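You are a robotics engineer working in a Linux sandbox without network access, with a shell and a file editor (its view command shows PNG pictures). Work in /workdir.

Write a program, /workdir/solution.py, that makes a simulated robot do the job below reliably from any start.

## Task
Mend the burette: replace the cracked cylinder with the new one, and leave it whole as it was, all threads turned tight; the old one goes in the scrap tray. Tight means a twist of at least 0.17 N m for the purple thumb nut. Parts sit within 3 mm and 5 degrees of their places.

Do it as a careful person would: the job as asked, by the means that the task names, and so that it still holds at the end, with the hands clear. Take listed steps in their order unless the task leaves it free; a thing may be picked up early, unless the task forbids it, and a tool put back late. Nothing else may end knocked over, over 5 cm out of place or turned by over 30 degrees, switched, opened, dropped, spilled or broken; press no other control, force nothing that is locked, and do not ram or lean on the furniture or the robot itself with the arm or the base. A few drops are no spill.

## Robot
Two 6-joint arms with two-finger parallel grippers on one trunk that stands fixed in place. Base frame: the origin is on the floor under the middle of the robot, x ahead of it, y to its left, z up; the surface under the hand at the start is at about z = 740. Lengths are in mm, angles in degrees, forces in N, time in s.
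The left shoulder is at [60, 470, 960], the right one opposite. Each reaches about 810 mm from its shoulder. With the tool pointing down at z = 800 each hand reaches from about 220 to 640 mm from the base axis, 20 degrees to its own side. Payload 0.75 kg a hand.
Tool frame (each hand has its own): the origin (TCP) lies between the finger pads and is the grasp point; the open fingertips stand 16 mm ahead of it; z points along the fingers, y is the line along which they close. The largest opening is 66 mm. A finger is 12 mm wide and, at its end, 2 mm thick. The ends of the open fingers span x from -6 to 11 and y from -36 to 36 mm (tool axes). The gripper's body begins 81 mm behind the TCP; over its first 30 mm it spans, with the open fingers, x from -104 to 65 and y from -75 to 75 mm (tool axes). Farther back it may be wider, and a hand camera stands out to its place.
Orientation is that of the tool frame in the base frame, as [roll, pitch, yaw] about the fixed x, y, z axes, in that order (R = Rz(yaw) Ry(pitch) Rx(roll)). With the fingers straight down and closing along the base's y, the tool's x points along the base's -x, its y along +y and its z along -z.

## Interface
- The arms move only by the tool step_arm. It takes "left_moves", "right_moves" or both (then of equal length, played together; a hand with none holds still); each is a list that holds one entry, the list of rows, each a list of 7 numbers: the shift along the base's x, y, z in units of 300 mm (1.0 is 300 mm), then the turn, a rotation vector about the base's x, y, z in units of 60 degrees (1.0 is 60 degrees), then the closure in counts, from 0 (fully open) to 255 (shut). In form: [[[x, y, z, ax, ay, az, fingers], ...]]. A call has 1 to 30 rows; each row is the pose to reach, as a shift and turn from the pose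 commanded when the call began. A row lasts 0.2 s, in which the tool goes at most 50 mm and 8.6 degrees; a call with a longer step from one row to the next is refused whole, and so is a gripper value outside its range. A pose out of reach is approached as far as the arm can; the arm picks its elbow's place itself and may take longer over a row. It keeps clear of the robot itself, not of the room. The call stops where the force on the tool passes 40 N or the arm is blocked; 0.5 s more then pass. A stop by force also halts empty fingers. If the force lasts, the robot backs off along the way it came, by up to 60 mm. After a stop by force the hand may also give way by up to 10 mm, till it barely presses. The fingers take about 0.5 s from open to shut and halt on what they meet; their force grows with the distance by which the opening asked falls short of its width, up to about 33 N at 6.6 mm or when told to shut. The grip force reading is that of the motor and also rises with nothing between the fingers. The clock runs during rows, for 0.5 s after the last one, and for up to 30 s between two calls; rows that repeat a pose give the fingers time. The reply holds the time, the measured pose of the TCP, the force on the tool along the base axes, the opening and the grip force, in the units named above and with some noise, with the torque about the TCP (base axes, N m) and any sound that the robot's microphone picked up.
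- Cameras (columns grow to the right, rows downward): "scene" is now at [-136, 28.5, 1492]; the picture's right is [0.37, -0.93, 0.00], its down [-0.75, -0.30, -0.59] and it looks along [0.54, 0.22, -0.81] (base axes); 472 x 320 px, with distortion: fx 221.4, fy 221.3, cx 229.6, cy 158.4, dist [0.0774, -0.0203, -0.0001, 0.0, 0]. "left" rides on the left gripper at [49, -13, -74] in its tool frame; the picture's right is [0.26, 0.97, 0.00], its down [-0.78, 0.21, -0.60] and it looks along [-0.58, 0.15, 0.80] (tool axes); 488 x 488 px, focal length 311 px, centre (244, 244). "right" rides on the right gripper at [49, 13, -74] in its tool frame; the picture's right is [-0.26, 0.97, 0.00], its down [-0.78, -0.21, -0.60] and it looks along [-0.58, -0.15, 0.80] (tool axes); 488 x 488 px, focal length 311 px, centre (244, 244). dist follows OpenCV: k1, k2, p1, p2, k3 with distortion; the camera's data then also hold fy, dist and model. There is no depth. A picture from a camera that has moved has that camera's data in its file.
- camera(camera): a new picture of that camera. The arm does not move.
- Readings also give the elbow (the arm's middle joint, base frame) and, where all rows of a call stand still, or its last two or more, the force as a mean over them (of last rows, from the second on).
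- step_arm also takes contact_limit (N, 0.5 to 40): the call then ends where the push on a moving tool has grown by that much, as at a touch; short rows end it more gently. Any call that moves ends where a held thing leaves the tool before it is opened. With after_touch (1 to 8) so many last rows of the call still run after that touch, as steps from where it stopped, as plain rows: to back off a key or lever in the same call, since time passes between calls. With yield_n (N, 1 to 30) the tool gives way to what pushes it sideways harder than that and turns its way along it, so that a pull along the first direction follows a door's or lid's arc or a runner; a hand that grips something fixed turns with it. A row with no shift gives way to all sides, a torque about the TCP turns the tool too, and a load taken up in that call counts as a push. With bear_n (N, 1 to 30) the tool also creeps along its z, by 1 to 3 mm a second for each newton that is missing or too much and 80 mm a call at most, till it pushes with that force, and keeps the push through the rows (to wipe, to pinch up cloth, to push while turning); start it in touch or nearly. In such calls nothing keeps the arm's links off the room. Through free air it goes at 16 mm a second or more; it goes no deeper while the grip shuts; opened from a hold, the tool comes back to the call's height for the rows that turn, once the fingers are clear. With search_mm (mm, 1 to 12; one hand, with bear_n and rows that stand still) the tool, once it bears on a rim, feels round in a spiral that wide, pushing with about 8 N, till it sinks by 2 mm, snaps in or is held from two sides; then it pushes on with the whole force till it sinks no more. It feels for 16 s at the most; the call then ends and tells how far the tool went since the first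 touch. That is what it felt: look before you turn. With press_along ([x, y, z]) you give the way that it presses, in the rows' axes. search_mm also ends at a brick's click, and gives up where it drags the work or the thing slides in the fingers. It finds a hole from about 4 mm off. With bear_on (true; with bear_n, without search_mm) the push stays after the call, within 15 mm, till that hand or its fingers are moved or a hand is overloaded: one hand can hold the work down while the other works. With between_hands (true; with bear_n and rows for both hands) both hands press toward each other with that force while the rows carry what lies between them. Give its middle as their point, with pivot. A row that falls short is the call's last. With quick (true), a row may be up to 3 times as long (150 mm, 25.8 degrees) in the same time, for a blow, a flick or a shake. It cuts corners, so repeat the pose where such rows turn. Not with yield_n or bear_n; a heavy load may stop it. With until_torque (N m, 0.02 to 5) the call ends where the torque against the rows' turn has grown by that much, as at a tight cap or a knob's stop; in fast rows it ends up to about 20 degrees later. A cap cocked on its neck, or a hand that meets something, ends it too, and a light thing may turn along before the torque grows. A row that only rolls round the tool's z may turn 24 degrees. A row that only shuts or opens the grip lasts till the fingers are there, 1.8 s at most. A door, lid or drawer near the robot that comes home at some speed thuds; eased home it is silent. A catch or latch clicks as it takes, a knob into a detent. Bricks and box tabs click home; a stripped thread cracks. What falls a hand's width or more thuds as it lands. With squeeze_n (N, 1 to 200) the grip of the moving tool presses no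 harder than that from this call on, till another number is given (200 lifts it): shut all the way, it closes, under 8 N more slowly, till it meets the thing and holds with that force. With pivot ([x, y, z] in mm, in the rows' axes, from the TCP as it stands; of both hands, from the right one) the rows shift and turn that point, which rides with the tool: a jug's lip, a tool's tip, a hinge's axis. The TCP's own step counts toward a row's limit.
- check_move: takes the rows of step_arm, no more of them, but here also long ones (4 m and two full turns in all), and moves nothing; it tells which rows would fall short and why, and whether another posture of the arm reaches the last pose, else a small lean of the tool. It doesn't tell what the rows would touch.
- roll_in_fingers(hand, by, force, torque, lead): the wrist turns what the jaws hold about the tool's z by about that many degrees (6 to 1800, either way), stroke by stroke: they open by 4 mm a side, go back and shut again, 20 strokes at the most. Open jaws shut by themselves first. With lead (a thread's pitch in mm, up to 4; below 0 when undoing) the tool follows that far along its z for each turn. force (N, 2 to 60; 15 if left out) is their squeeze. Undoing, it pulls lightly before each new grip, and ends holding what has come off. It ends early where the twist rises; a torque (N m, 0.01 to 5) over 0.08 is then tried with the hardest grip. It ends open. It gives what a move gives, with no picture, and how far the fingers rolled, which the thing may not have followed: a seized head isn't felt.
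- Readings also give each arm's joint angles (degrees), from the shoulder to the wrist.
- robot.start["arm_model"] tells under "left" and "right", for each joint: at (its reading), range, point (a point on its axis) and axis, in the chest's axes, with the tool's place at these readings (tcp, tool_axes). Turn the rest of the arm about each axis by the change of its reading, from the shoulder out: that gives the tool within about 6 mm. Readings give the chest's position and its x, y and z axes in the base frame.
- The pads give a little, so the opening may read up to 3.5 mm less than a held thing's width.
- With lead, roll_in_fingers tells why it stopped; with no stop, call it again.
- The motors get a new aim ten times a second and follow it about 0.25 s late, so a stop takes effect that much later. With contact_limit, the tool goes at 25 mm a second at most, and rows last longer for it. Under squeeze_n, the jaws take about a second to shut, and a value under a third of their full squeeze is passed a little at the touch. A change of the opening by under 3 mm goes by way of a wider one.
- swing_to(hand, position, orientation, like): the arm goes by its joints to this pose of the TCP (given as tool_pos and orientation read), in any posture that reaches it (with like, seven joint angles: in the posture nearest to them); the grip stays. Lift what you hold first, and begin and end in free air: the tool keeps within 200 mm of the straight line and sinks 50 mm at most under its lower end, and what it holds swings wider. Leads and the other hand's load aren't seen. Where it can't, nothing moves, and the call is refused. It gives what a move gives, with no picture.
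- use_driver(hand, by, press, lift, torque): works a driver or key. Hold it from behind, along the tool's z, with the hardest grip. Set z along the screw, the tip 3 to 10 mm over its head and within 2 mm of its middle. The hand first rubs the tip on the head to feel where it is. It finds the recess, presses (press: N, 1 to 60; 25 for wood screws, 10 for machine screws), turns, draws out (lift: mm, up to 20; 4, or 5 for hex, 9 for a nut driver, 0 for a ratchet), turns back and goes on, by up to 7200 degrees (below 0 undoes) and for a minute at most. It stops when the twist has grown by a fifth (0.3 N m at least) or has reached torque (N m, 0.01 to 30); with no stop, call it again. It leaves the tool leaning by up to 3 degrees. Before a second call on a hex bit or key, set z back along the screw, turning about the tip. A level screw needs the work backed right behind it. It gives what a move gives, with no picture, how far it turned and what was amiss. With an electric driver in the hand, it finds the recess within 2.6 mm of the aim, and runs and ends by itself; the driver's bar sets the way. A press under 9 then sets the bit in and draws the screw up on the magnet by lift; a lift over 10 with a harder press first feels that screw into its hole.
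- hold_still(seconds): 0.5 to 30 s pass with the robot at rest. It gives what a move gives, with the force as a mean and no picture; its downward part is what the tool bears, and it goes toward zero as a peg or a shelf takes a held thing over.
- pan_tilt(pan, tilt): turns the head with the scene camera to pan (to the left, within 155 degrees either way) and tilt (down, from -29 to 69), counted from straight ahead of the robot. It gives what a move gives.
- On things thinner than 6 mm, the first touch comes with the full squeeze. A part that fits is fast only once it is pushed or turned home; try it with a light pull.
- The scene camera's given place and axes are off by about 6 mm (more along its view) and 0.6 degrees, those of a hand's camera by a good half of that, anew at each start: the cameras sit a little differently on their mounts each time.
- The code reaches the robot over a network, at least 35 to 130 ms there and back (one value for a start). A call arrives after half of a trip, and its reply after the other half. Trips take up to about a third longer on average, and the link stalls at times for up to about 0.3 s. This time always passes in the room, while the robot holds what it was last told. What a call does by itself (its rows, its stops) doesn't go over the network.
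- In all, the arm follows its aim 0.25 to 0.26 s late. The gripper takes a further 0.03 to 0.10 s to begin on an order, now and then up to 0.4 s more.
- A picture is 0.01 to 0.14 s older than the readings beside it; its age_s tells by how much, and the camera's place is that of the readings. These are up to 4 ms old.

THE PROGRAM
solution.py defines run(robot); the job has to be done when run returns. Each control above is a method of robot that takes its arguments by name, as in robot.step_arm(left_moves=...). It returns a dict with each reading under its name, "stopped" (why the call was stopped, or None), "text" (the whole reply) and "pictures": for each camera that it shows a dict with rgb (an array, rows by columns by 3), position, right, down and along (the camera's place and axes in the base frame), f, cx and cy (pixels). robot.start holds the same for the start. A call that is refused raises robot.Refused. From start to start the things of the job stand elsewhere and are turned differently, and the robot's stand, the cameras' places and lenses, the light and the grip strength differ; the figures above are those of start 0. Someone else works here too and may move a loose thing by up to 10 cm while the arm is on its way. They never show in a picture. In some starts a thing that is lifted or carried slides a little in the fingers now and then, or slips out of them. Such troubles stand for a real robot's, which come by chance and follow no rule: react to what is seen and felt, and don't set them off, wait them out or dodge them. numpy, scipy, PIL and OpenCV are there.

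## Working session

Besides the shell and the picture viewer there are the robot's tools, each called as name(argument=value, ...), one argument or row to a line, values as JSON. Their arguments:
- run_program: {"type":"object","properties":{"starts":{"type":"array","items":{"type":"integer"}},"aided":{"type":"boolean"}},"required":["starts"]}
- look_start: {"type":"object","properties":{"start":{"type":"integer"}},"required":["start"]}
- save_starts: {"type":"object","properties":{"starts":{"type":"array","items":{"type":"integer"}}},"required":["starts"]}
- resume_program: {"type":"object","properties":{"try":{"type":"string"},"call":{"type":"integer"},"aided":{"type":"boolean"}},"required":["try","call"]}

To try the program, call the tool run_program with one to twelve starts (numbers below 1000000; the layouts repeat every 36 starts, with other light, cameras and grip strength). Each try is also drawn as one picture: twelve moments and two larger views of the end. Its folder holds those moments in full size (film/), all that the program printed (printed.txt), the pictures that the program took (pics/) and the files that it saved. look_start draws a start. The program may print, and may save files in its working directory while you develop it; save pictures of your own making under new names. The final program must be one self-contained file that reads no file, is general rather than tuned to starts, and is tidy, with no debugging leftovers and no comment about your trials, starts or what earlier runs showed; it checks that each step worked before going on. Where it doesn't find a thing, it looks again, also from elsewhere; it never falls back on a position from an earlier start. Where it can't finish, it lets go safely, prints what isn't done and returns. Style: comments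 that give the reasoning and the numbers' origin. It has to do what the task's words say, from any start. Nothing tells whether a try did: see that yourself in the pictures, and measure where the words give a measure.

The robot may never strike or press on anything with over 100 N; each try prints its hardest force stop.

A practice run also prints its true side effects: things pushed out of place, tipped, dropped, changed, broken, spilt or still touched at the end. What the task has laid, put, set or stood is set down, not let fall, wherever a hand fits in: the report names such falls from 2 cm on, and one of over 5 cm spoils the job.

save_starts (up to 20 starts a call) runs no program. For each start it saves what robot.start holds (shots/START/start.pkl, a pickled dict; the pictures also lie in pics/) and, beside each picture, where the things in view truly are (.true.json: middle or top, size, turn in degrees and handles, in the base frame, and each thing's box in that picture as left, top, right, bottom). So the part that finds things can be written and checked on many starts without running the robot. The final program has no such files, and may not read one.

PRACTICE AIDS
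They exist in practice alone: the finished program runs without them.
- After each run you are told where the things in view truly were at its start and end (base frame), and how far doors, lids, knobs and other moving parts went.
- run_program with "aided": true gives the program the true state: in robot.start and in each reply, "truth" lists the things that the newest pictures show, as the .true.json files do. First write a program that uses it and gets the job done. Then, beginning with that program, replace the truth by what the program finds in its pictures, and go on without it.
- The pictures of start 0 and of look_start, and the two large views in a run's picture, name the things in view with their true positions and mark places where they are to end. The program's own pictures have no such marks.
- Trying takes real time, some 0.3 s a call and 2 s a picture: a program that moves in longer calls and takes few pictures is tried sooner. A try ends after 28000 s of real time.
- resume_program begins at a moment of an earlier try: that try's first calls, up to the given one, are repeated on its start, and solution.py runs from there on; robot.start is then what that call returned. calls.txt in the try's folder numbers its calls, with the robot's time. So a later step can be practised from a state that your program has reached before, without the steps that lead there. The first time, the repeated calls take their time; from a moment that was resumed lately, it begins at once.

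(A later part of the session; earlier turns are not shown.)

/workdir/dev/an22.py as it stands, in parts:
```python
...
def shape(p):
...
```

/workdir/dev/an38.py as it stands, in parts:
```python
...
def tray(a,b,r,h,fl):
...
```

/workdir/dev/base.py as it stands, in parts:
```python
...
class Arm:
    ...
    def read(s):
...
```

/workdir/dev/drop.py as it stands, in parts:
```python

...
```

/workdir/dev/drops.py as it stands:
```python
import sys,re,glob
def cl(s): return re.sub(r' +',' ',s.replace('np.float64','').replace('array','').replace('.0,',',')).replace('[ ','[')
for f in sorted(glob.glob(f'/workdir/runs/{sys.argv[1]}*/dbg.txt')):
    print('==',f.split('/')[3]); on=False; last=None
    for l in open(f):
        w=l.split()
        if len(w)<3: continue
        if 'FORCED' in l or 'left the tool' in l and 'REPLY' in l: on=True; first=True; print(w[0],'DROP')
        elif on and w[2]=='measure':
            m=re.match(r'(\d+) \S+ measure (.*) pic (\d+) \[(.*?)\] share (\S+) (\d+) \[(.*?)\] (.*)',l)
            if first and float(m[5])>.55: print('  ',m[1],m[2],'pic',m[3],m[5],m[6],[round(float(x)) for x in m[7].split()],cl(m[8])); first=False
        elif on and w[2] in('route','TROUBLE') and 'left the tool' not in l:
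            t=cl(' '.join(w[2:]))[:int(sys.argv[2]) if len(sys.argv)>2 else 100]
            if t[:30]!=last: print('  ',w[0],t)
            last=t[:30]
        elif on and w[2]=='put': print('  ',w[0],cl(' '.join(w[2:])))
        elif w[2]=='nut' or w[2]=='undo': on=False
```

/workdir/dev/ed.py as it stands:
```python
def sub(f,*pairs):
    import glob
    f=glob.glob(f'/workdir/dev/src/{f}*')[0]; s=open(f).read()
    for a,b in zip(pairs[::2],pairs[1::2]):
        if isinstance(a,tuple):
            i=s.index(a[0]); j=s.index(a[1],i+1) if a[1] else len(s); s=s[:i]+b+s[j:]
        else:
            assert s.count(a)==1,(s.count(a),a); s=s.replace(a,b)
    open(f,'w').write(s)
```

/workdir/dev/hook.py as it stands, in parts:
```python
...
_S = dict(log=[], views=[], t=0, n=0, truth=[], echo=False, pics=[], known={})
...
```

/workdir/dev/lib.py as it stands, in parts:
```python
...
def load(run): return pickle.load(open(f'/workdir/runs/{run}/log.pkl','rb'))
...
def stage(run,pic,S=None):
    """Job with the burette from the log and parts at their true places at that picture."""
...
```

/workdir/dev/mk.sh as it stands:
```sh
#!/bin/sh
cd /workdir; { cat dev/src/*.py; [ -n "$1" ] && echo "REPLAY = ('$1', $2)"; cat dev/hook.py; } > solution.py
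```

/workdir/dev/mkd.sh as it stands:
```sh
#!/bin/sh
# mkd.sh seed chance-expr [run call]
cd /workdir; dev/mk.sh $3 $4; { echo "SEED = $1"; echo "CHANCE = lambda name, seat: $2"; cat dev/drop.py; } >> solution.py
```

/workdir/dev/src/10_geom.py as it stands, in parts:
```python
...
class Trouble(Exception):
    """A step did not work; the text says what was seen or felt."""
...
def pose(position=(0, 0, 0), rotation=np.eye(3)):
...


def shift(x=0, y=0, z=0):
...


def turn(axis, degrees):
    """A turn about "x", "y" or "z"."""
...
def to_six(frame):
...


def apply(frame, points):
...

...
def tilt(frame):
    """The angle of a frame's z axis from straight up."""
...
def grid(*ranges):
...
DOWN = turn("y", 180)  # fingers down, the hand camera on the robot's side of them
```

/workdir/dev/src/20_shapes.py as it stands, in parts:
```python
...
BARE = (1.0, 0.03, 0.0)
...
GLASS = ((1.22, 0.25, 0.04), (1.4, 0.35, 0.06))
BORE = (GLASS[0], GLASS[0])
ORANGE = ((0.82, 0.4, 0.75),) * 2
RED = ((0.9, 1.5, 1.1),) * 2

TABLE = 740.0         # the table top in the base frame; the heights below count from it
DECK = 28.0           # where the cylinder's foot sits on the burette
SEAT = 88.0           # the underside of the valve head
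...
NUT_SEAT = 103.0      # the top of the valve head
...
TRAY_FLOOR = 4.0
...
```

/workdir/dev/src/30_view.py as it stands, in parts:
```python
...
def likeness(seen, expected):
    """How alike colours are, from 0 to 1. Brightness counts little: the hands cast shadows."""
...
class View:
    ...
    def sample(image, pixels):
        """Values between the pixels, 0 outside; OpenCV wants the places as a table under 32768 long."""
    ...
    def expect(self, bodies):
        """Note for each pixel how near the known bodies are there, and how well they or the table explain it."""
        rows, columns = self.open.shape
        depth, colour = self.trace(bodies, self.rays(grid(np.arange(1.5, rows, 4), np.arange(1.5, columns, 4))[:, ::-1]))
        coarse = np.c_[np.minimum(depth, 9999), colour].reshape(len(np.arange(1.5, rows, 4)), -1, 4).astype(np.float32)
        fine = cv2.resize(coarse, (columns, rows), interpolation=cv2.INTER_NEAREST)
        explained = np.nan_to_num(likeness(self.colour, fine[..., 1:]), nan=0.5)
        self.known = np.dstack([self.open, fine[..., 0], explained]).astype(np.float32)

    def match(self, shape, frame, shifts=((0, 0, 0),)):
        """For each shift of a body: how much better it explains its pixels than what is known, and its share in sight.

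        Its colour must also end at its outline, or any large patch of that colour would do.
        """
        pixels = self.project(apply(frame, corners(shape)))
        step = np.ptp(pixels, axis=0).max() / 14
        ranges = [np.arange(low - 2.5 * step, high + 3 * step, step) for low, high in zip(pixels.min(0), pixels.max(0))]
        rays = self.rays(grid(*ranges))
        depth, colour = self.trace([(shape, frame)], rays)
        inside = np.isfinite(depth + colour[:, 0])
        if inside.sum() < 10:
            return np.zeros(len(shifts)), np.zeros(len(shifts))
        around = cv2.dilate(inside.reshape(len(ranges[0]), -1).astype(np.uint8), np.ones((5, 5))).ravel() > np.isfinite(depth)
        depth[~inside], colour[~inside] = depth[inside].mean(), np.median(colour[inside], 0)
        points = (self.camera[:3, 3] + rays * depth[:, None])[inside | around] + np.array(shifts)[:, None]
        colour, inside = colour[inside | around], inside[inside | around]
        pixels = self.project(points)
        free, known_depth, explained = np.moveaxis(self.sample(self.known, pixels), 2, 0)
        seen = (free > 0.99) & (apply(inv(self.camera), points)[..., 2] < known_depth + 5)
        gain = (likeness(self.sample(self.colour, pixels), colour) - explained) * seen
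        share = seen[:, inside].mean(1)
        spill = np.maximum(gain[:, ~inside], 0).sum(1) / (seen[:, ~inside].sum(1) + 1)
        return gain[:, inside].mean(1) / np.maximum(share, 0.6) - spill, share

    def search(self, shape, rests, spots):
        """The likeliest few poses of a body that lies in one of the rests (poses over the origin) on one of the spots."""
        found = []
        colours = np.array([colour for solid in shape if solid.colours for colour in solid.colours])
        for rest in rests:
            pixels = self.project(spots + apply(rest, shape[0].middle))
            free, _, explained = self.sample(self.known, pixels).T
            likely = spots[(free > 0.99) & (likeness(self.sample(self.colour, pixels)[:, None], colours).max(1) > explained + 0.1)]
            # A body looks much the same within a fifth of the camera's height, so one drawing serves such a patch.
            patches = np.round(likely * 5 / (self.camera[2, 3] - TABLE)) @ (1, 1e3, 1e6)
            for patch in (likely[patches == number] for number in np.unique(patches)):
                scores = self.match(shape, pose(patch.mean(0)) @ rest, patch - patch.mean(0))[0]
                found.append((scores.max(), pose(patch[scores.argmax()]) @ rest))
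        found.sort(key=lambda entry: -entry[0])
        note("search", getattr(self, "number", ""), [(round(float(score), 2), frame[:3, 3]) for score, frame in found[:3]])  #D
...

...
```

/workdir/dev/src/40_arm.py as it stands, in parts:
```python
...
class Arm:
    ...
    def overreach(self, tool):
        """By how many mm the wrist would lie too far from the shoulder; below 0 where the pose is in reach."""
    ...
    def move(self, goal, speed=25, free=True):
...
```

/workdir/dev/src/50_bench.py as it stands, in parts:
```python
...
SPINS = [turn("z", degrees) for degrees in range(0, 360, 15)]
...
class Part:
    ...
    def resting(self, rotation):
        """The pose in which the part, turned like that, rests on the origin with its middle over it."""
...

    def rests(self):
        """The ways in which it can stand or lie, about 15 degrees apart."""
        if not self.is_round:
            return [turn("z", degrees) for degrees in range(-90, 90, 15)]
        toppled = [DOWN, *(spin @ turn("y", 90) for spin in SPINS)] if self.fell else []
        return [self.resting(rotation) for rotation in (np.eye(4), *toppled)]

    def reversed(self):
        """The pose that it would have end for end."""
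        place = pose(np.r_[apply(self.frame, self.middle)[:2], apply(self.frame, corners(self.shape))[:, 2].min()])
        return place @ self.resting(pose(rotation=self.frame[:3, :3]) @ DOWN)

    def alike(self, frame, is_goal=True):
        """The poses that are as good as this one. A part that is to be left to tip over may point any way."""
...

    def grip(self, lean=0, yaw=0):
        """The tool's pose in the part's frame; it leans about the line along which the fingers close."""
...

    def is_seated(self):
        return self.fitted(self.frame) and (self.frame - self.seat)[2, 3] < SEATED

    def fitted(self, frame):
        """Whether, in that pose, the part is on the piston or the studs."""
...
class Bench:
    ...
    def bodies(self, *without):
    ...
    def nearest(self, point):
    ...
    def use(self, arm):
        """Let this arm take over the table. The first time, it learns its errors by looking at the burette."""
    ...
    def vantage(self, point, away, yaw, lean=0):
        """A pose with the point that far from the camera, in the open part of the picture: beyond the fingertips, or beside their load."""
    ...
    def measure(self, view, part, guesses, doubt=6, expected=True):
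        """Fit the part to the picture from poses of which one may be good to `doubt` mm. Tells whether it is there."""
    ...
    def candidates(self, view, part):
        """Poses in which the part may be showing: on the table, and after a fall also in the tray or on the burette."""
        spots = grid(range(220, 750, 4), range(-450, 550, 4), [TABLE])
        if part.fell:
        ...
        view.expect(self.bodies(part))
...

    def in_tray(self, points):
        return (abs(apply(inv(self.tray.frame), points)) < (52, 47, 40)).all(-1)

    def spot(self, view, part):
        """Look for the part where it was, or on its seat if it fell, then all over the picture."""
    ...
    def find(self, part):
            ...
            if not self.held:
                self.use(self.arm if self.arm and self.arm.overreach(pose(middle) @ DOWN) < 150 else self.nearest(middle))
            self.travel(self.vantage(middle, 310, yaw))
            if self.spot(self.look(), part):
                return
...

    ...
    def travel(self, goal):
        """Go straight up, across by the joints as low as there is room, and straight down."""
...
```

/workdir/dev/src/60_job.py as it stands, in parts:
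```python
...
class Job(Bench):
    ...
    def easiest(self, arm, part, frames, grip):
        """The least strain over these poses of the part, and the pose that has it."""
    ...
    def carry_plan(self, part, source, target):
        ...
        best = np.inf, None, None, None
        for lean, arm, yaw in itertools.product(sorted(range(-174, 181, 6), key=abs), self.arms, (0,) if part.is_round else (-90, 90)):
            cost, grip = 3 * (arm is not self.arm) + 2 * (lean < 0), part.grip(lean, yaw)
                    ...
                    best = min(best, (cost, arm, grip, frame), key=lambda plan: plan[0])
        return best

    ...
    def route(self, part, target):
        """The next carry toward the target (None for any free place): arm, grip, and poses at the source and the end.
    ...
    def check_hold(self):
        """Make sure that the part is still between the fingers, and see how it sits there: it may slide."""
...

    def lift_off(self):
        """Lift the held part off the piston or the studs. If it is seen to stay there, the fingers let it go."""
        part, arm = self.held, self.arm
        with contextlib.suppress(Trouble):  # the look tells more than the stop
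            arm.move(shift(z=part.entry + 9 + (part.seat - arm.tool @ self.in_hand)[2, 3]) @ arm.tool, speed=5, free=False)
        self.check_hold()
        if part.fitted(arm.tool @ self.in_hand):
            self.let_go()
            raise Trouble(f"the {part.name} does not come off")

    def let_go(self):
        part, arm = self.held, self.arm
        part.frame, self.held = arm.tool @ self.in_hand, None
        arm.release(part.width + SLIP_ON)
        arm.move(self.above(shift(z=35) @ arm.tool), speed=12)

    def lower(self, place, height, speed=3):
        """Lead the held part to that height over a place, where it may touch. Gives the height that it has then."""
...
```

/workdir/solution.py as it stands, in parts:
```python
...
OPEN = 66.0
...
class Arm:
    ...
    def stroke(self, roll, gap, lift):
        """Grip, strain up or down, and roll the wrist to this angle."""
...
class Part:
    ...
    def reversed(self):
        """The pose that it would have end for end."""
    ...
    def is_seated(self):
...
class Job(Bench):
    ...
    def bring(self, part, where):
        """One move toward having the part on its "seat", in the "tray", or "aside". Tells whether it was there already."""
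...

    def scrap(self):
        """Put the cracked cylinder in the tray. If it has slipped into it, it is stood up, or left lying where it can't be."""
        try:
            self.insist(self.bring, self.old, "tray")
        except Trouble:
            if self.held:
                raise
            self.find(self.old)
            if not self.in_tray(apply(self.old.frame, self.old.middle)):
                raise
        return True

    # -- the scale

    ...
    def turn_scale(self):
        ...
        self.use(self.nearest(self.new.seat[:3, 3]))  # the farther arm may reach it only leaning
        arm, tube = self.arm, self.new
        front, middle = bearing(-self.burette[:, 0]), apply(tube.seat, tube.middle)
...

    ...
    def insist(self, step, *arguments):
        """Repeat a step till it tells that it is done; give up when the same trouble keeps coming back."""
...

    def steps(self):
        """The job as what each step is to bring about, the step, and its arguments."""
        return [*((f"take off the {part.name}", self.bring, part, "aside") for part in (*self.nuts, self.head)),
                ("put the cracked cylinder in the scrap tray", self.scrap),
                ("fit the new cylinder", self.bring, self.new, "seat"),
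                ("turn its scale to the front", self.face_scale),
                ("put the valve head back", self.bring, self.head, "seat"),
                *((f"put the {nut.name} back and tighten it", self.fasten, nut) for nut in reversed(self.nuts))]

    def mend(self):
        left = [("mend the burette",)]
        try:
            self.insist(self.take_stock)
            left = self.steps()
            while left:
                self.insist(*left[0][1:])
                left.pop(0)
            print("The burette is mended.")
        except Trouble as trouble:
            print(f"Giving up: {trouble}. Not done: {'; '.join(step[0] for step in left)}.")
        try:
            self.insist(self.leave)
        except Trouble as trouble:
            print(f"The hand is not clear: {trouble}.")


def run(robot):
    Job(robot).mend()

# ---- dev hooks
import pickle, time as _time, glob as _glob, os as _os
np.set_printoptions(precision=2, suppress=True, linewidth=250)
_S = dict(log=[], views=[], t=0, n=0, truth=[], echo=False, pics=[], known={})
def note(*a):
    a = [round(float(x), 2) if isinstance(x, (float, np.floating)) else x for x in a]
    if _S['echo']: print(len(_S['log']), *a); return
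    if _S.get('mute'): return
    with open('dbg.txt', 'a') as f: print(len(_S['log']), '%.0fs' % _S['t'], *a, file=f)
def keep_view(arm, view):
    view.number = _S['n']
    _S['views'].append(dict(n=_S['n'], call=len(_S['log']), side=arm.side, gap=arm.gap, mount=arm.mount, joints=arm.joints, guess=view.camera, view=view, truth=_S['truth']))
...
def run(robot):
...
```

```bash
cd /workdir; cp -r dev/src dev/src_032; cat > /tmp/e.py <<'E'
exec(open('/workdir/dev/ed.py').read())
sub('20', '''BORE = (GLASS[0], GLASS[0])
''','''BORE = (GLASS[0], GLASS[0])
CLEARNESS = 0.3  # the share of what lies behind that shows through a cylinder
''')
sub('30', '''        """Note for each pixel how near the known bodies are there, and how well they or the table explain it."""''',
'''        """Note for each pixel how near the known bodies are there, their colour or the table's, and how well it explains the pixel."""''',
'''        explained = np.nan_to_num(likeness(self.colour, fine[..., 1:]), nan=0.5)
        self.known = np.dstack([self.open, fine[..., 0], explained]).astype(np.float32)
''','''        explained = np.nan_to_num(likeness(self.colour, fine[..., 1:]), nan=0.5)
        self.known = np.dstack([self.open, fine[..., 0], explained]).astype(np.float32)
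        self.backdrop = np.nan_to_num(fine[..., 1:] - BARE).astype(np.float32)

    def tint(self, shape, pixels):
        """What the known bodies behind these pixels add to a body's colours, which were measured on the bare table."""
        return self.sample(self.backdrop, pixels) * CLEARNESS * (shape[0].colours is GLASS)
''',
'''likeness(self.sample(self.colour, pixels), colour) - explained''','''likeness(self.sample(self.colour, pixels), colour + self.tint(shape, pixels)) - explained''',
'''            likely = spots[(free > 0.99) & (likeness(self.sample(self.colour, pixels)[:, None], colours).max(1) > explained + 0.1)]
''','''            alike = likeness(self.sample(self.colour, pixels)[:, None], colours + self.tint(shape, pixels)[:, None]).max(1)
            likely = spots[(free > 0.99) & (alike > explained + 0.1)]
''')
sub('50', ('''    def rests(self):''','''    def reversed'''),'''    def rests(self):
        """The ways in which it can stand or lie, about 15 degrees apart. The head slopes by 14 with one end on the deck or the tray."""
        upright = [np.eye(4)] if self.is_round else [turn("z", degrees) for degrees in range(-90, 90, 15)]
        if not self.fell:
            fallen = []
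        elif self.is_round:
            fallen = [DOWN, *(spin @ turn("y", 90) for spin in SPINS)]
        else:
            fallen = [spin @ turn("x", slope) for spin in upright for slope in (-14, 14)]
        return [self.resting(rotation) for rotation in upright + fallen]

''')
E
python3 /tmp/e.py; cat > dev/an40.py <<'E'
import sys; exec(open('/workdir/dev/lib.py').read())
def test(r,name,pics):
    S=load(r)
    for n in pics:
        job,view=stage(r,n,S); _S['echo']=False
        part=next(p for p in job.parts if name in p.name); part.lost=part.fell=True
        t=_time.time(); c=job.candidates(view,part); sc=[round(float(view.match(part.shape,f)[0][0]),2) for f in c]
        ok=job.measure(view,part,c,expected=False)
        tr=[(x['centre'],x['yaw'],x['tilt']) for v in S['views'] if v['n']==n for x in v['truth'] if name in x['name']]
        print(r,n,ok,apply(part.frame,part.middle).round() if ok else '',round(tilt(part.frame)),tr[:1],[(s,apply(f,part.middle).round().astype(int).tolist()) for s,f in zip(sc,c)][:2],round(_time.time()-t,1))
test('033_start8','cracked',(60,61,62,64)); test('033_start20','cracked',(54,55,56)); test('033_start18','cracked',(44,45,46,47)); test('033_start7','head',(107,108,109,110))
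E
python3 dev/an40.py
```

```text
033_start8 60 True [401. -16. 775.] 0 [([421.0, -16.0, 774.0], -47.0, 0)] [(0.55, [404, -18, 774]), (0.52, [404, -18, 774])] 5.6
033_start8 61 True [400. -17. 775.] 0 [([421.0, -16.0, 774.0], -47.0, 0)] [(0.5, [400, -18, 774]), (0.4, [400, -18, 774])] 2.8
033_start8 62 True [402. -16. 775.] 0 [([421.0, -16.0, 774.0], -47.0, 0)] [(0.63, [400, -18, 774]), (0.57, [400, -18, 774])] 3.8
033_start8 64 True [401. -16. 775.] 0 [([421.0, -16.0, 774.0], -47.0, 0)] [(0.54, [400, -18, 774]), (0.49, [404, -14, 774])] 2.8
033_start20 54 True [375. -48. 774.] 0 [([371.0, -42.0, 774.0], -64.0, 0)] [(0.42, [372, -46, 774]), (0.35, [372, -46, 774])] 5.5
033_start20 55 True [375. -48. 774.] 0 [([371.0, -42.0, 774.0], -64.0, 0)] [(0.41, [376, -50, 774]), (0.34, [376, -50, 774])] 3.0
033_start20 56 True [376. -47. 776.] 0 [([371.0, -42.0, 774.0], -64.0, 0)] [(0.57, [376, -46, 774]), (0.5, [376, -46, 774])] 3.8
033_start18 44 False  0 [([467.0, 117.0, 783.0], 15.0, 89)] [(0.3, [472, 122, 755]), (0.3, [564, -134, 755])] 3.6
033_start18 45 False  0 [([467.0, 117.0, 783.0], 15.0, 89)] [(0.25, [520, -158, 755]), (0.24, [520, -158, 755])] 2.8
033_start18 46 False  90 [([467.0, 117.0, 783.0], 15.0, 89)] [(0.37, [464, 110, 755]), (0.36, [460, 110, 755])] 5.3
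033_start18 47 False  90 [([467.0, 117.0, 783.0], 15.0, 89)] [(0.21, [472, 122, 755]), (0.22, [468, 118, 755])] 2.9
033_start7 107 True [488. 220. 761.] 15 [([474.0, 231.0, 768.0], -64.0, 16)] [(0.64, [488, 222, 761]), (0.64, [496, 226, 748])] 4.0
033_start7 108 False  0 [([474.0, 231.0, 768.0], -64.0, 16)] [(0.21, [512, 218, 761]), (0.18, [496, 206, 761])] 2.8
033_start7 109 True [487. 220. 763.] 16 [([474.0, 231.0, 768.0], -64.0, 16)] [(0.65, [488, 222, 748]), (0.64, [488, 222, 761])] 9.2
033_start7 110 False  0 [([474.0, 231.0, 768.0], -64.0, 16)] [] 5.5
```

```bash
cd /workdir; cat > /tmp/f.py <<'E'
exec(open('/workdir/dev/lib.py').read())
job,view=stage('033_start7',107); print(to_six(job.burette))
r='033_start18'; S=load(r)
for n in (44,46,47,49):
    job,view=stage(r,n,S); _S['echo']=False; part=job.old; part.lost=part.fell=True
    print(to_six(job.burette),[ (x['name'],x.get('centre')) for x in S['start']['truth'] if 'crack' in x['name']])
    view.expect(job.bodies(part))
    c=view.search(part.shape,part.rests(),apply(job.burette, grid(range(-54, 55, 4), range(-62, 63, 4), [DECK - 1])))
    print([(round(float(view.match(part.shape,f)[0][0]),2),apply(f,part.middle).round()) for f in c[:3]])
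    _S['echo']=True; truth=lambda n:''; job.measure(view,part,c[:2],expected=False)
E
python3 /tmp/f.py
```

```text
[460.39 111.21 740.    -0.     0.    -1.3 ]
[494.54 171.36 740.    -0.     0.    -0.3 ] [('cracked cylinder', [500.0, 170.0, 798.0])]
[(0.24, array([460., 118., 782.])), (0.2, array([460., 114., 782.])), (0.17, array([464., 118., 782.]))]
0 measure cracked cylinder pic 44 [ 0.17  1.18  0.64 -0.   -0.    0.48] share 0.97 58 [-25.68 -81.69  42.74 -80.74  61.08  80.74] 
0 measure cracked cylinder pic 44 [-4.12  3.6  -0.22 -0.   -0.    2.81] share 0.30 16 [-36.51 -84.38  41.88 -71.57  67.78  71.57] 
[494.54 171.36 740.    -0.     0.    -0.3 ] [('cracked cylinder', [500.0, 170.0, 798.0])]
[(0.35, array([460., 118., 782.])), (0.3, array([460., 118., 782.])), (0.25, array([464., 118., 782.]))]
0 measure cracked cylinder pic 46 [ 0.77  1.12  0.81 -0.   -0.    2.54] share 0.89 112 [-24.05 -81.44  42.91 -82.2   59.9   82.2 ] 
0 measure cracked cylinder pic 46 [-0.45  0.66  0.84 -0.   -0.   -9.3 ] share 0.58 69 [-23.7  -81.35  42.94 -84.45  58.04  84.45] 
[494.54 171.36 740.    -0.     0.    -0.3 ] [('cracked cylinder', [500.0, 170.0, 798.0])]
[]
[494.54 171.36 740.    -0.     0.    -0.3 ] [('cracked cylinder', [500.0, 170.0, 798.0])]
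[(0.31, array([460., 118., 782.])), (0.22, array([456., 130., 782.])), (0.23, array([460., 118., 782.]))]
0 measure cracked cylinder pic 49 [0.96 0.82 0.43 0.   0.   2.54] share 0.80 94 [-23.86 -81.74  42.53 -82.21  59.9   82.21] 
0 measure cracked cylinder pic 49 [ 0.66  1.3  -1.76  0.    0.    2.95] share 0.77 66 [-46.74 -12.21  40.34  55.66  76.96 -55.66] 
```

```bash
cd /workdir; cat > /tmp/e.py <<'E'
exec(open('/workdir/dev/ed.py').read())
sub('50', ('''        spots = grid(range(220, 750, 4)''','''    def in_tray'''),
'''        supports = [grid(range(220, 750, 4), range(-450, 550, 4), [TABLE])]
        if part.fell:
            supports += [apply(frame, grid(range(-x, x + 1, 4), range(-y, y + 1, 4), [z])) for frame, x, y, z in
                         ((self.tray.frame, 40, 36, TRAY_FLOOR), (self.burette, 54, 62, DECK - 1), (self.head.frame, 16, 56, NUT_SEAT - SEAT))]
        view.expect(self.bodies(part))
        return [frame for spots in supports for frame in view.search(part.shape, part.rests(), spots)]

''',
('''    def grip(self, lean=0''','''    def is_seated'''),'''    def grip(self, lean=0, yaw=0, lower=0):
        """The tool's pose in the part's frame; it leans about the line along which the fingers close."""
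        return shift(z=self.waist - lower) @ turn("z", yaw) @ turn("y", -lean) @ DOWN @ shift(z=-self.depth)

    def grips(self, lean, frame):
        """The grips with this lean on the part in this pose. A lying cylinder may have room only at its middle or its foot."""
        if not self.is_round:
            return [self.grip(lean, yaw) for yaw in (-90, 90)]
        return [self.grip(lean, 0, lower) for lower in (0, 18, 36) if lower < self.waist and (not lower or tilt(frame) > 45)]

''',
'''            self.travel(self.vantage(middle, 310, yaw))
''','''            self.travel(self.vantage(middle, 310, yaw))
''',
'''                self.use(self.arm if self.arm and self.arm.overreach(pose(middle) @ DOWN) < 150 else self.nearest(middle))
''','''                self.use(self.arm if self.arm and self.arm.overreach(pose(middle) @ DOWN) < 150 else self.nearest(middle))
''')
sub('60', ('''        for lean, arm, yaw in itertools.product(sorted''','''        return best'''),
'''        for lean, arm in itertools.product(sorted(range(-174, 181, 6), key=abs), self.arms):
            extra = 3 * (arm is not self.arm) + 2 * (lean < 0)
            slants = abs(abs(lean) - np.array([tilt(source), tilt(target)]))
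            for grip in part.grips(lean, source):
                if slants.max() < 45 and extra + ((slants / 17) ** 2).sum() < best[0]:
                    strain, frame = self.easiest(arm, part, part.alike(source, False), grip)
                    if extra + strain < best[0]:
                        cost = extra + strain + self.easiest(arm, part, part.alike(target), grip)[0]
                        best = min(best, (cost, arm, grip, frame), key=lambda plan: plan[0])
''',
('''    def lift_off(self):''','''    def let_go'''),'''    def lift_off(self):
        """Lift the held part off the piston or the studs. If it is seen to stay there, it has slid: it is put back for a new grip."""
        part, arm = self.held, self.arm
        seat = pose(part.seat[:3, 3], (arm.tool @ self.in_hand)[:3, :3])
        with contextlib.suppress(Trouble):  # the look tells more than the stop
            arm.move(shift(z=part.entry + 9 + (seat - arm.tool @ self.in_hand)[2, 3]) @ arm.tool, speed=5, free=False)
        self.check_hold()
        if part.fitted(arm.tool @ self.in_hand):
            self.lower(seat, 0)
            self.let_go()
            part.frame = seat
            raise Trouble(f"the {part.name} did not come off with the hand")

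''')
E
python3 /tmp/e.py; cat > /tmp/f.py <<'E'
exec(open('/workdir/dev/lib.py').read())
for r,n,name in (('033_start5',50,'old'),('033_start23',50,'old'),('033_start18',46,'old'),('033_start12',64,'new'),('033_start7',107,'head'),('033_start8',61,'old'),('033_start20',55,'old')):
    job,view=stage(r,n); _S['echo']=False; part=getattr(job,name); part.lost=part.fell=True
    print(r,job.spot(view,part),apply(part.frame,part.middle),tilt(part.frame)); _S['echo']=True
    for i in range(3):
        t=_time.time()
        try: arm,g,_,part.frame=job.route(part,part.seat if name!='old' else job.tray.frame@shift(z=4))
        except Trouble as e: print(e); break
        print('  grip z',apply(g,(0,0,part.depth))[2],'tilt',tilt(part.frame),round(_time.time()-t))
        if tilt(part.frame)<45: break
E
python3 /tmp/f.py | sed -E 's/np.float64//g; s/array//g; s/  +/ /g' | cut -c1-220
```

```text
033_start5 True [421.39 9.38 755.61] 90.00000055449296
0 route cracked cylinder [(inf, None, None, ([474.79, 270.04])), (inf, None, None, ([294.79, 285.04])), ((24.8), 'left', 78, ([450. , 270.23])), ((24.9), 'left', 78, ([458.63, 248.95])), ((25.4), 'left', 78, ([479.77, 24
 grip z 12.0 tilt 90.00001885508084 21
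0 route cracked cylinder [((12.7), 'left', 48, ([474.79, 270.04])), ((13.0), 'left', 54, ([294.79, 285.04]))]
 grip z 12.0 tilt 10.000018855121766 0
033_start23 True [480.97 53.68 756.72] 90.0000175868759
0 route cracked cylinder [(inf, None, None, ([339.79, 30.06])), (inf, None, None, ([324.79, 300.06])), ((30.6), 'left', 90, ([344.68, 0. ])), ((28.7), 'left', 90, ([375. , 29.68])), ((28.1), 'left', 90, ([366.44, 50.98])
 grip z 30.0 tilt 89.99998282912496 14
0 route cracked cylinder [((13.6), 'left', 54, ([339.79, 30.06])), ((13.7), 'left', 54, ([324.79, 300.06]))]
 grip z 48.0 tilt 10.00002019239669 0
033_start18 True [461.04 118.66 782.9 ] 90.0000191740098
0 route cracked cylinder [(inf, None, None, ([384.79, 315.03])), (inf, None, None, ([309.79, 75.03])), ((57.8), 'left', 78, ([360. , 315.16])), ((27.3), 'left', 78, ([368.68, 293.9 ])), ((26.5), 'left', 78, ([389.84, 285
 grip z 48.0 tilt 90.00001619420891 17
0 route cracked cylinder [((12.8), 'left', 48, ([384.79, 315.03])), ((12.9), 'left', 48, ([309.79, 75.03]))]
 grip z 48.0 tilt 10.000037939451659 1
033_start12 True [623.25 2.35 755.37] 89.9999881538002
0 route new cylinder [(inf, None, None, ([414.79, 314.99])), (inf, None, None, ([369.79, 314.99])), ((inf), None, None, ([390. , 314.92])), ((inf), None, None, ([398.85, 293.73])), ((inf), None, None, ([420.08, 285. ])),
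no grip on the new cylinder is free and in reach
033_start7 True [487.89 220.15 760.91] 15.142005476754319
0 route valve head [((3.7), 'left', 0, ([460.39, 111.21]))]
 grip z 9.0 tilt 1.9129102916627893e-05 0
033_start8 True [400.4 -16.72 774.98] 6.472370111579961e-05
0 route cracked cylinder [((2.0), 'left', 6, ([406.32, -13.47]))]
 grip z 48.0 tilt 2.1275929630452318e-05 0
033_start20 True [376.28 -47.65 771.78] 5.156679739517735e-05
0 route cracked cylinder [((2.8), 'left', 12, ([355.45, -73.39]))]
 grip z 48.0 tilt 2.9476836521720566e-05 0
```

```bash
cd /workdir; cat > /tmp/e.py <<'E'
exec(open('/workdir/dev/ed.py').read())
sub('50', ('''    def grips(self''','''    def is_seated'''),'''    def grips(self, lean, frame):
        """The grips with this lean on the part in this pose, best first. A lying cylinder may have room only farther down."""
        if not self.is_round:
            return [self.grip(lean, yaw) for yaw in (-90, 90)]
        return [self.grip(lean, lower=lower) for lower in (np.arange(0, self.waist, 18) if tilt(frame) > 45 else [0])]

''',
'''            self.travel(self.vantage(middle, 310, yaw))
''','''            self.travel(self.vantage(middle, 310, yaw))
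            if not self.held and self.arm.asked_gap < OPEN:  # half shut, the fingers hide more
                self.arm.grip(OPEN)
''')
sub('60', ('''            extra = 3 *''','''        return best'''),
'''            slants = abs(abs(lean) - np.array([tilt(source), tilt(target)]))
            for rank, grip in enumerate(part.grips(lean, source)):
                cost = 3 * (arm is not self.arm) + 2 * (lean < 0) + 3 * rank * part.is_round
                if slants.max() < 45 and cost + ((slants / 17) ** 2).sum() < best[0]:
                    strain, frame = self.easiest(arm, part, part.alike(source, False), grip)
                    if cost + strain < best[0]:
                        cost += strain + self.easiest(arm, part, part.alike(target), grip)[0]
                        best = min(best, (cost, arm, grip, frame), key=lambda plan: plan[0])
''',
('''    def scrap(self):''','''        arm, tube = self.arm, self.new'''),'''    def scrap(self):
        return self.bring(self.old, "tray")

    # -- the scale

    def face_scale(self):
        """Turn the new cylinder so that its scale reads from the front; if that unseats it, seat it again."""
        return self.bring(self.new, "seat") and self.turn_scale()

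    def turn_scale(self):
        """Look at the scale, and turn it by one stroke. Tells whether it was at the front already."""
        self.use(self.nearest(self.new.seat[:3, 3]))  # the farther arm may reach it only leaning
''',
('''    def steps(self):''','''def run('''),'''    def steps(self):
        """The job: for what each step is to bring about, the step and its arguments."""
        return {**{f"take off the {part.name}": (self.bring, part, "aside") for part in (*self.nuts, self.head)},
                "set the cracked cylinder down in the scrap tray": (self.scrap,),
                "fit the new cylinder": (self.bring, self.new, "seat"),
                "turn its scale to the front": (self.face_scale,),
                "put the valve head back": (self.bring, self.head, "seat"),
                **{f"put the {nut.name} back and tighten it": (self.fasten, nut) for nut in reversed(self.nuts)}}

    def can_do_without(self, step):
        """Whether the rest of the job makes sense though this step has failed."""
        if self.held:
            return False
        if step == self.scrap:
            return self.old.fell and (self.old.lost or not self.old.fitted(self.old.frame))
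        return step == self.fasten or (step == self.face_scale and self.new.is_seated() and not self.new.lost)

    def mend(self):
        left = ["mend the burette"]
        try:
            self.insist(self.take_stock)
            left = list(self.steps())
            for purpose, (step, *arguments) in self.steps().items():
                try:
                    self.insist(step, *arguments)
                    left.remove(purpose)
                except Trouble as trouble:
                    if not self.can_do_without(step):
                        raise
                    print(f"Going on with the rest: {trouble}.")
        except Trouble as trouble:
            print(f"Giving up: {trouble}.")
        try:
            self.insist(self.leave)
        except Trouble as trouble:
            left.append(f"take the hand away ({trouble})")
        print(f"Not done: {'; '.join(left)}." if left else "The burette is mended.")


''')
E
python3 /tmp/e.py; dev/mkd.sh 2 "0.8 if 'cyl' in name else 0.5 if 'head' in name else 0"; python3 -c "import ast;ast.parse(open('/workdir/solution.py').read())"
```

```text
(no output)
```

run_program(
  starts=[2,5,7,8,10,12,14,18,20,23,27,33],
  aided=true,
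)

```text
start 2: the program ran to its end; ended at 713 s after 275 calls; force stops 0; side effects: pb cracked was dropped, not set down; picture: runs/034_start2/film.png
truly, at the start (base frame, mm): new cylinder middle [469.0, -81.0, 770.0], turned -156.0 degrees; valve head middle [500.0, 170.0, 841.0], turned -90.0 degrees; purple thumb nut middle [500.0, 214.0, 850.0], turned -90.0 degrees; purple thumb nut middle [500.0, 126.0, 850.0], turned -90.0 degrees; cracked cylinder middle [500.0, 170.0, 798.0], turned -90.0 degrees; scrap top [434.0, 20.0, 744.0], turned 158.0 degrees; scrap tray middle [434.0, 20.0, 754.0], turned 158.0 degrees
truly, at the end (base frame, mm): new cylinder middle [500.0, 170.0, 798.0], turned -89.0 degrees; valve head middle [437.0, 297.0, 753.0], turned -103.0 degrees; purple thumb nut middle [488.0, 324.0, 747.0], turned -145.0 degrees; purple thumb nut middle [358.0, 202.0, 747.0], turned 134.0 degrees; cracked cylinder middle [411.0, 42.0, 758.0], turned 176.0 degrees; scrap top [434.0, 22.0, 744.0], turned 158.0 degrees; folded purple works t-shirt middle [507.0, 655.0, 769.0], turned -89.0 degrees; folded purple works t-shirt middle [502.0, 657.0, 749.0], turned -91.0 degrees
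Trying again: the left arm was stopped: held thing left the tool.
Trying again: the left arm was stopped: held thing left the tool.
Trying again: no grip on the cracked cylinder is free and in reach.
Trying again: no grip on the cracked cylinder is free and in reach.
Trying again: no grip on the cracked cylinder is free and in reach.
Going on with the rest: no grip on the cracked cylinder is free and in reach.
Trying again: the new cylinder is not where it was.
Trying again: the new cylinder is not where it was.
Trying again: the valve head is not where it was.
Trying again: the valve head is not where it was.
Trying again: the valve head is not where it was.
Giving up: the valve head is not where it was.
Not done: set the cracked cylinder down in the scrap tray; put the valve head back; put the left thumb nut back and tighten it; put the right thumb nut back and tighten it.

start 5: the program ran to its end; ended at 551 s after 328 calls; force stops 0; side effects: none; picture: runs/034_start5/film.png
truly, at the start (base frame, mm): new cylinder middle [466.0, -73.0, 770.0], turned 120.0 degrees; valve head middle [450.0, 120.0, 841.0], turned -90.0 degrees; purple thumb nut middle [450.0, 164.0, 850.0], turned -90.0 degrees; purple thumb nut middle [450.0, 76.0, 850.0], turned -90.0 degrees; cracked cylinder middle [450.0, 120.0, 798.0], turned -90.0 degrees; scrap top [350.0, -60.0, 744.0], turned -90.0 degrees; scrap tray middle [350.0, -60.0, 754.0], turned -90.0 degrees
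truly, at the end (base frame, mm): new cylinder middle [450.0, 120.0, 798.0], turned -90.0 degrees; valve head middle [451.0, 120.0, 841.0], turned -90.0 degrees; purple thumb nut middle [450.0, 164.0, 856.0], turned -180.0 degrees; purple thumb nut middle [450.0, 76.0, 856.0], turned -177.0 degrees; cracked cylinder middle [351.0, -63.0, 774.0], turned -64.0 degrees; scrap top [350.0, -60.0, 744.0], turned -90.0 degrees; folded purple works t-shirt middle [457.0, 605.0, 769.0], turned -89.0 degrees; folded purple works t-shirt middle [452.0, 607.0, 749.0], turned -91.0 degrees
Trying again: the left arm was stopped: held thing left the tool.
Trying again: the left arm was stopped: held thing left the tool.
The burette is mended.

start 7: the program ran to its end; ended at 512 s after 259 calls; force stops 0; side effects: none; picture: runs/034_start7/film.png
truly, at the start (base frame, mm): new cylinder middle [605.0, -57.0, 770.0], turned 4.0 degrees; valve head middle [450.0, 120.0, 841.0], turned -90.0 degrees; purple thumb nut middle [450.0, 164.0, 850.0], turned -90.0 degrees; purple thumb nut middle [450.0, 76.0, 850.0], turned -90.0 degrees; cracked cylinder middle [450.0, 120.0, 798.0], turned -90.0 degrees; scrap top [383.0, -19.0, 744.0], turned 158.0 degrees; scrap tray middle [383.0, -19.0, 754.0], turned 158.0 degrees
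truly, at the end (base frame, mm): new cylinder middle [450.0, 120.0, 798.0], turned -91.0 degrees; valve head middle [537.0, 143.0, 753.0], turned -106.0 degrees; purple thumb nut middle [306.0, 95.0, 747.0], turned 149.0 degrees; purple thumb nut middle [318.0, 186.0, 747.0], turned 62.0 degrees; cracked cylinder middle [384.0, -20.0, 774.0], turned -67.0 degrees; scrap top [383.0, -19.0, 744.0], turned 158.0 degrees; folded purple works t-shirt middle [457.0, 605.0, 769.0], turned -89.0 degrees; folded purple works t-shirt middle [452.0, 607.0, 749.0], turned -91.0 degrees
Trying again: the new cylinder is not where it was.
Trying again: the right arm was stopped: held thing left the tool.
Trying again: the left arm was stopped: held thing left the tool.
Trying again: no grip on the valve head is free and in reach.
Trying again: no grip on the valve head is free and in reach.
Trying again: no grip on the valve head is free and in reach.
Giving up: no grip on the valve head is free and in reach.
Not done: put the valve head back; put the left thumb nut back and tighten it; put the right thumb nut back and tighten it.

start 8: the program ran to its end; ended at 694 s after 398 calls; force stops 0; side effects: none; picture: runs/034_start8/film.png
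truly, at the start (base frame, mm): new cylinder middle [487.0, 274.0, 770.0], turned 83.0 degrees; valve head middle [450.0, 170.0, 841.0], turned -90.0 degrees; purple thumb nut middle [450.0, 214.0, 850.0], turned -90.0 degrees; purple thumb nut middle [450.0, 126.0, 850.0], turned -90.0 degrees; cracked cylinder middle [450.0, 170.0, 798.0], turned -90.0 degrees; scrap top [425.0, -13.0, 744.0], turned 12.0 degrees; scrap tray middle [425.0, -13.0, 754.0], turned 12.0 degrees
truly, at the end (base frame, mm): new cylinder middle [451.0, 170.0, 798.0], turned -90.0 degrees; valve head middle [450.0, 170.0, 841.0], turned -90.0 degrees; purple thumb nut middle [450.0, 214.0, 856.0], turned -165.0 degrees; purple thumb nut middle [450.0, 126.0, 856.0], turned 178.0 degrees; cracked cylinder middle [427.0, -15.0, 774.0], turned -53.0 degrees; scrap top [425.0, -13.0, 744.0], turned 12.0 degrees; folded purple works t-shirt middle [457.0, 655.0, 769.0], turned -89.0 degrees; folded purple works t-shirt middle [452.0, 657.0, 749.0], turned -91.0 degrees
Trying again: the left arm was stopped: held thing left the tool.
Trying again: the left arm was stopped: held thing left the tool.
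Trying again: the valve head is not where it was.
Trying again: the valve head is not where it was.
The burette is mended.

start 10: the program ran to its end; ended at 597 s after 356 calls; force stops 0; side effects: none; picture: runs/034_start10/film.png
truly, at the start (base frame, mm): new cylinder middle [566.0, -100.0, 770.0], turned -141.0 degrees; valve head middle [450.0, 120.0, 841.0], turned -90.0 degrees; purple thumb nut middle [450.0, 164.0, 850.0], turned -90.0 degrees; purple thumb nut middle [450.0, 76.0, 850.0], turned -90.0 degrees; cracked cylinder middle [450.0, 120.0, 798.0], turned -90.0 degrees; scrap top [409.0, -65.0, 744.0], turned -75.0 degrees; scrap tray middle [409.0, -65.0, 754.0], turned -75.0 degrees; burette leaflet middle [676.0, 155.0, 873.0], turned -85.0 degrees
truly, at the end (base frame, mm): new cylinder middle [450.0, 120.0, 798.0], turned -89.0 degrees; valve head middle [450.0, 120.0, 841.0], turned -90.0 degrees; purple thumb nut middle [450.0, 164.0, 856.0], turned -171.0 degrees; purple thumb nut middle [450.0, 76.0, 856.0], turned 179.0 degrees; cracked cylinder middle [409.0, -65.0, 774.0], turned -89.0 degrees; scrap top [409.0, -65.0, 744.0], turned -75.0 degrees; folded purple works t-shirt middle [457.0, 605.0, 769.0], turned -89.0 degrees; folded purple works t-shirt middle [452.0, 607.0, 749.0], turned -91.0 degrees
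Trying again: the left arm was stopped: held thing left the tool.
Trying again: the left arm was stopped: held thing left the tool.
The burette is mended.

start 12: the program ran to its end; ended at 1037 s after 570 calls; force stops 0; side effects: none; picture: runs/034_start12/film.png
truly, at the start (base frame, mm): new cylinder middle [558.0, 13.0, 770.0], turned 91.0 degrees; valve head middle [500.0, 170.0, 841.0], turned -90.0 degrees; purple thumb nut middle [500.0, 214.0, 850.0], turned -90.0 degrees; purple thumb nut middle [500.0, 126.0, 850.0], turned -90.0 degrees; cracked cylinder middle [500.0, 170.0, 798.0], turned -90.0 degrees; scrap top [400.0, -10.0, 744.0], turned -90.0 degrees; scrap tray middle [400.0, -10.0, 754.0], turned -90.0 degrees
truly, at the end (base frame, mm): new cylinder middle [501.0, 170.0, 798.0], turned 61.0 degrees; valve head middle [501.0, 169.0, 841.0], turned -90.0 degrees; purple thumb nut middle [500.0, 214.0, 856.0], turned -167.0 degrees; purple thumb nut middle [500.0, 126.0, 856.0], turned 165.0 degrees; cracked cylinder middle [401.0, -12.0, 774.0], turned -74.0 degrees; scrap top [400.0, -10.0, 744.0], turned -90.0 degrees; folded purple works t-shirt middle [507.0, 655.0, 769.0], turned -89.0 degrees; folded purple works t-shirt middle [502.0, 657.0, 749.0], turned -91.0 degrees
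Trying again: the left arm was stopped: held thing left the tool.
Trying again: the left arm was stopped: held thing left the tool.
Trying again: the left arm was stopped: held thing left the tool.
Going on with the rest: many tries have not helped.
Not done: turn its scale to the front.

start 14: the program ran to its end; ended at 508 s after 297 calls; force stops 0; side effects: none; picture: runs/034_start14/film.png
truly, at the start (base frame, mm): new cylinder middle [524.0, 133.0, 770.0], turned 24.0 degrees; valve head middle [450.0, 170.0, 841.0], turned -90.0 degrees; purple thumb nut middle [450.0, 214.0, 850.0], turned -90.0 degrees; purple thumb nut middle [450.0, 126.0, 850.0], turned -90.0 degrees; cracked cylinder middle [450.0, 170.0, 798.0], turned -90.0 degrees; scrap top [350.0, -10.0, 744.0], turned -90.0 degrees; scrap tray middle [350.0, -10.0, 754.0], turned -90.0 degrees
truly, at the end (base frame, mm): new cylinder middle [451.0, 170.0, 798.0], turned -90.0 degrees; valve head middle [451.0, 170.0, 841.0], turned -90.0 degrees; purple thumb nut middle [450.0, 214.0, 856.0], turned 176.0 degrees; purple thumb nut middle [450.0, 126.0, 856.0], turned 179.0 degrees; cracked cylinder middle [352.0, -13.0, 774.0], turned -97.0 degrees; scrap top [350.0, -10.0, 744.0], turned -90.0 degrees; folded purple works t-shirt middle [457.0, 655.0, 769.0], turned -89.0 degrees; folded purple works t-shirt middle [452.0, 657.0, 749.0], turned -91.0 degrees
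Trying again: the left arm was stopped: held thing left the tool.
Trying again: the left arm was stopped: held thing left the tool.
Trying again: the left arm was stopped: held thing left the tool.
The burette is mended.

start 18: the program ran to its end; ended at 592 s after 338 calls; force stops 0; side effects: none; picture: runs/034_start18/film.png
truly, at the start (base frame, mm): new cylinder middle [325.0, 230.0, 770.0], turned 43.0 degrees; valve head middle [500.0, 170.0, 841.0], turned -90.0 degrees; purple thumb nut middle [500.0, 214.0, 850.0], turned -90.0 degrees; purple thumb nut middle [500.0, 126.0, 850.0], turned -90.0 degrees; cracked cylinder middle [500.0, 170.0, 798.0], turned -90.0 degrees; scrap top [447.0, 35.0, 744.0], turned 143.0 degrees; scrap tray middle [447.0, 35.0, 754.0], turned 143.0 degrees; folded purple works t-shirt middle [507.0, 655.0, 769.0], turned -89.0 degrees; folded purple works t-shirt middle [502.0, 657.0, 749.0], turned -91.0 degrees; burette leaflet middle [714.0, 116.0, 873.0], turned -80.0 degrees
truly, at the end (base frame, mm): new cylinder middle [501.0, 170.0, 798.0], turned -90.0 degrees; valve head middle [501.0, 170.0, 841.0], turned -90.0 degrees; purple thumb nut middle [500.0, 214.0, 856.0], turned 175.0 degrees; purple thumb nut middle [500.0, 126.0, 856.0], turned -112.0 degrees; cracked cylinder middle [449.0, 33.0, 774.0], turned -44.0 degrees; scrap top [447.0, 35.0, 744.0], turned 143.0 degrees; folded purple works t-shirt middle [507.0, 655.0, 769.0], turned -89.0 degrees; folded purple works t-shirt middle [502.0, 657.0, 749.0], turned -91.0 degrees
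Trying again: the left arm was stopped: held thing left the tool.
Trying again: the left arm was stopped: held thing left the tool.
Trying again: the left arm was stopped: held thing left the tool.
Trying again: the left thumb nut is not where it was.
The burette is mended.

start 20: the program ran to its end; ended at 742 s after 418 calls; force stops 0; side effects: none; picture: runs/034_start20/film.png
truly, at the start (base frame, mm): new cylinder middle [443.0, -89.0, 770.0], turned -92.0 degrees; valve head middle [450.0, 120.0, 841.0], turned -90.0 degrees; purple thumb nut middle [450.0, 164.0, 850.0], turned -90.0 degrees; purple thumb nut middle [450.0, 76.0, 850.0], turned -90.0 degrees; cracked cylinder middle [450.0, 120.0, 798.0], turned -90.0 degrees; scrap top [350.0, -60.0, 744.0], turned -90.0 degrees; scrap tray middle [350.0, -60.0, 754.0], turned -90.0 degrees; burette leaflet middle [621.0, 206.0, 873.0], turned -91.0 degrees
truly, at the end (base frame, mm): new cylinder middle [450.0, 120.0, 798.0], turned -87.0 degrees; valve head middle [451.0, 119.0, 841.0], turned -90.0 degrees; purple thumb nut middle [450.0, 164.0, 856.0], turned -169.0 degrees; purple thumb nut middle [450.0, 76.0, 856.0], turned 164.0 degrees; cracked cylinder middle [351.0, -62.0, 774.0], turned -60.0 degrees; scrap top [350.0, -60.0, 744.0], turned -90.0 degrees; folded purple works t-shirt middle [470.0, 564.0, 764.0], turned -96.0 degrees; folded purple works t-shirt middle [459.0, 618.0, 749.0], turned -94.0 degrees; burette leaflet middle [621.0, 206.0, 873.0], turned -91.0 degrees
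Trying again: the left arm was stopped: held thing left the tool.
Trying again: the left arm was stopped: held thing left the tool.
The burette is mended.

start 23: the program ran to its end; ended at 650 s after 313 calls; force stops 0; side effects: pb cracked was dropped, not set down; picture: runs/034_start23/film.png
truly, at the start (base frame, mm): new cylinder middle [571.0, -27.0, 770.0], turned 114.0 degrees; valve head middle [450.0, 170.0, 841.0], turned -90.0 degrees; purple thumb nut middle [450.0, 214.0, 850.0], turned -90.0 degrees; purple thumb nut middle [450.0, 126.0, 850.0], turned -90.0 degrees; cracked cylinder middle [450.0, 170.0, 798.0], turned -90.0 degrees; scrap top [461.0, -20.0, 744.0], turned -116.0 degrees; scrap tray middle [461.0, -20.0, 754.0], turned -116.0 degrees
truly, at the end (base frame, mm): new cylinder middle [450.0, 170.0, 798.0], turned -90.0 degrees; valve head middle [451.0, 169.0, 841.0], turned -90.0 degrees; purple thumb nut middle [450.0, 214.0, 856.0], turned -167.0 degrees; purple thumb nut middle [450.0, 126.0, 856.0], turned 179.0 degrees; cracked cylinder middle [490.0, -26.0, 759.0], turned -31.0 degrees; scrap top [457.0, -29.0, 744.0], turned -117.0 degrees; folded purple works t-shirt middle [457.0, 655.0, 769.0], turned -89.0 degrees; folded purple works t-shirt middle [452.0, 657.0, 749.0], turned -91.0 degrees
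Trying again: the left arm was stopped: held thing left the tool.
Trying again: the left arm was stopped: held thing left the tool.
Trying again: no grip on the cracked cylinder is free and in reach.
Trying again: no grip on the cracked cylinder is free and in reach.
Trying again: no grip on the cracked cylinder is free and in reach.
Going on with the rest: no grip on the cracked cylinder is free and in reach.
Trying again: the right arm was stopped: held thing left the tool.
Not done: set the cracked cylinder down in the scrap tray.

start 27: the program ran to its end; ended at 727 s after 413 calls; force stops 0; side effects: none; picture: runs/034_start27/film.png
truly, at the start (base frame, mm): new cylinder middle [446.0, 13.0, 770.0], turned 139.0 degrees; valve head middle [500.0, 170.0, 841.0], turned -90.0 degrees; purple thumb nut middle [500.0, 214.0, 850.0], turned -90.0 degrees; purple thumb nut middle [500.0, 126.0, 850.0], turned -90.0 degrees; cracked cylinder middle [500.0, 170.0, 798.0], turned -90.0 degrees; scrap top [581.0, -65.0, 744.0], turned 176.0 degrees; scrap tray middle [581.0, -65.0, 754.0], turned 176.0 degrees
truly, at the end (base frame, mm): new cylinder middle [501.0, 170.0, 798.0], turned -91.0 degrees; valve head middle [500.0, 169.0, 841.0], turned -90.0 degrees; purple thumb nut middle [500.0, 214.0, 856.0], turned -175.0 degrees; purple thumb nut middle [500.0, 126.0, 856.0], turned -151.0 degrees; cracked cylinder middle [583.0, -65.0, 774.0], turned 9.0 degrees; scrap top [581.0, -65.0, 744.0], turned 176.0 degrees; folded purple works t-shirt middle [507.0, 655.0, 769.0], turned -89.0 degrees; folded purple works t-shirt middle [502.0, 657.0, 749.0], turned -91.0 degrees
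Trying again: the left arm was stopped: held thing left the tool.
Trying again: the left arm was stopped: held thing left the tool.
The burette is mended.

start 33: the program ran to its end; ended at 810 s after 387 calls; force stops 0; side effects: none; picture: runs/034_start33/film.png
truly, at the start (base frame, mm): new cylinder middle [500.0, -185.0, 770.0], turned 85.0 degrees; valve head middle [450.0, 20.0, 841.0], turned -90.0 degrees; purple thumb nut middle [450.0, 64.0, 850.0], turned -90.0 degrees; purple thumb nut middle [450.0, -24.0, 850.0], turned -90.0 degrees; cracked cylinder middle [450.0, 20.0, 798.0], turned -90.0 degrees; scrap top [383.0, -129.0, 744.0], turned 76.0 degrees; scrap tray middle [383.0, -129.0, 754.0], turned 76.0 degrees
truly, at the end (base frame, mm): new cylinder middle [450.0, 20.0, 798.0], turned -92.0 degrees; valve head middle [515.0, 147.0, 753.0], turned -90.0 degrees; purple thumb nut middle [434.0, 169.0, 747.0], turned -134.0 degrees; purple thumb nut middle [295.0, 24.0, 747.0], turned -115.0 degrees; cracked cylinder middle [383.0, -136.0, 774.0], turned 135.0 degrees; scrap top [382.0, -137.0, 744.0], turned 80.0 degrees; folded purple works t-shirt middle [457.0, 505.0, 769.0], turned -89.0 degrees; folded purple works t-shirt middle [452.0, 507.0, 749.0], turned -91.0 degrees; scrap tray middle [382.0, -137.0, 754.0], turned 80.0 degrees
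Trying again: the left arm was stopped: held thing left the tool.
Trying again: the right arm was stopped: held thing left the tool.
Trying again: the right arm was stopped: held thing left the tool.
Trying again: the place for the new cylinder is no longer free.
Trying again: the place for the new cylinder is no longer free.
Trying again: the place for the new cylinder is no longer free.
Trying again: the valve head is not where it was.
Trying again: the valve head is not where it was.
Trying again: the valve head is not where it was.
Giving up: the valve head is not where it was.
Not done: put the valve head back; put the left thumb nut back and tighten it; put the right thumb nut back and tighten it.
```

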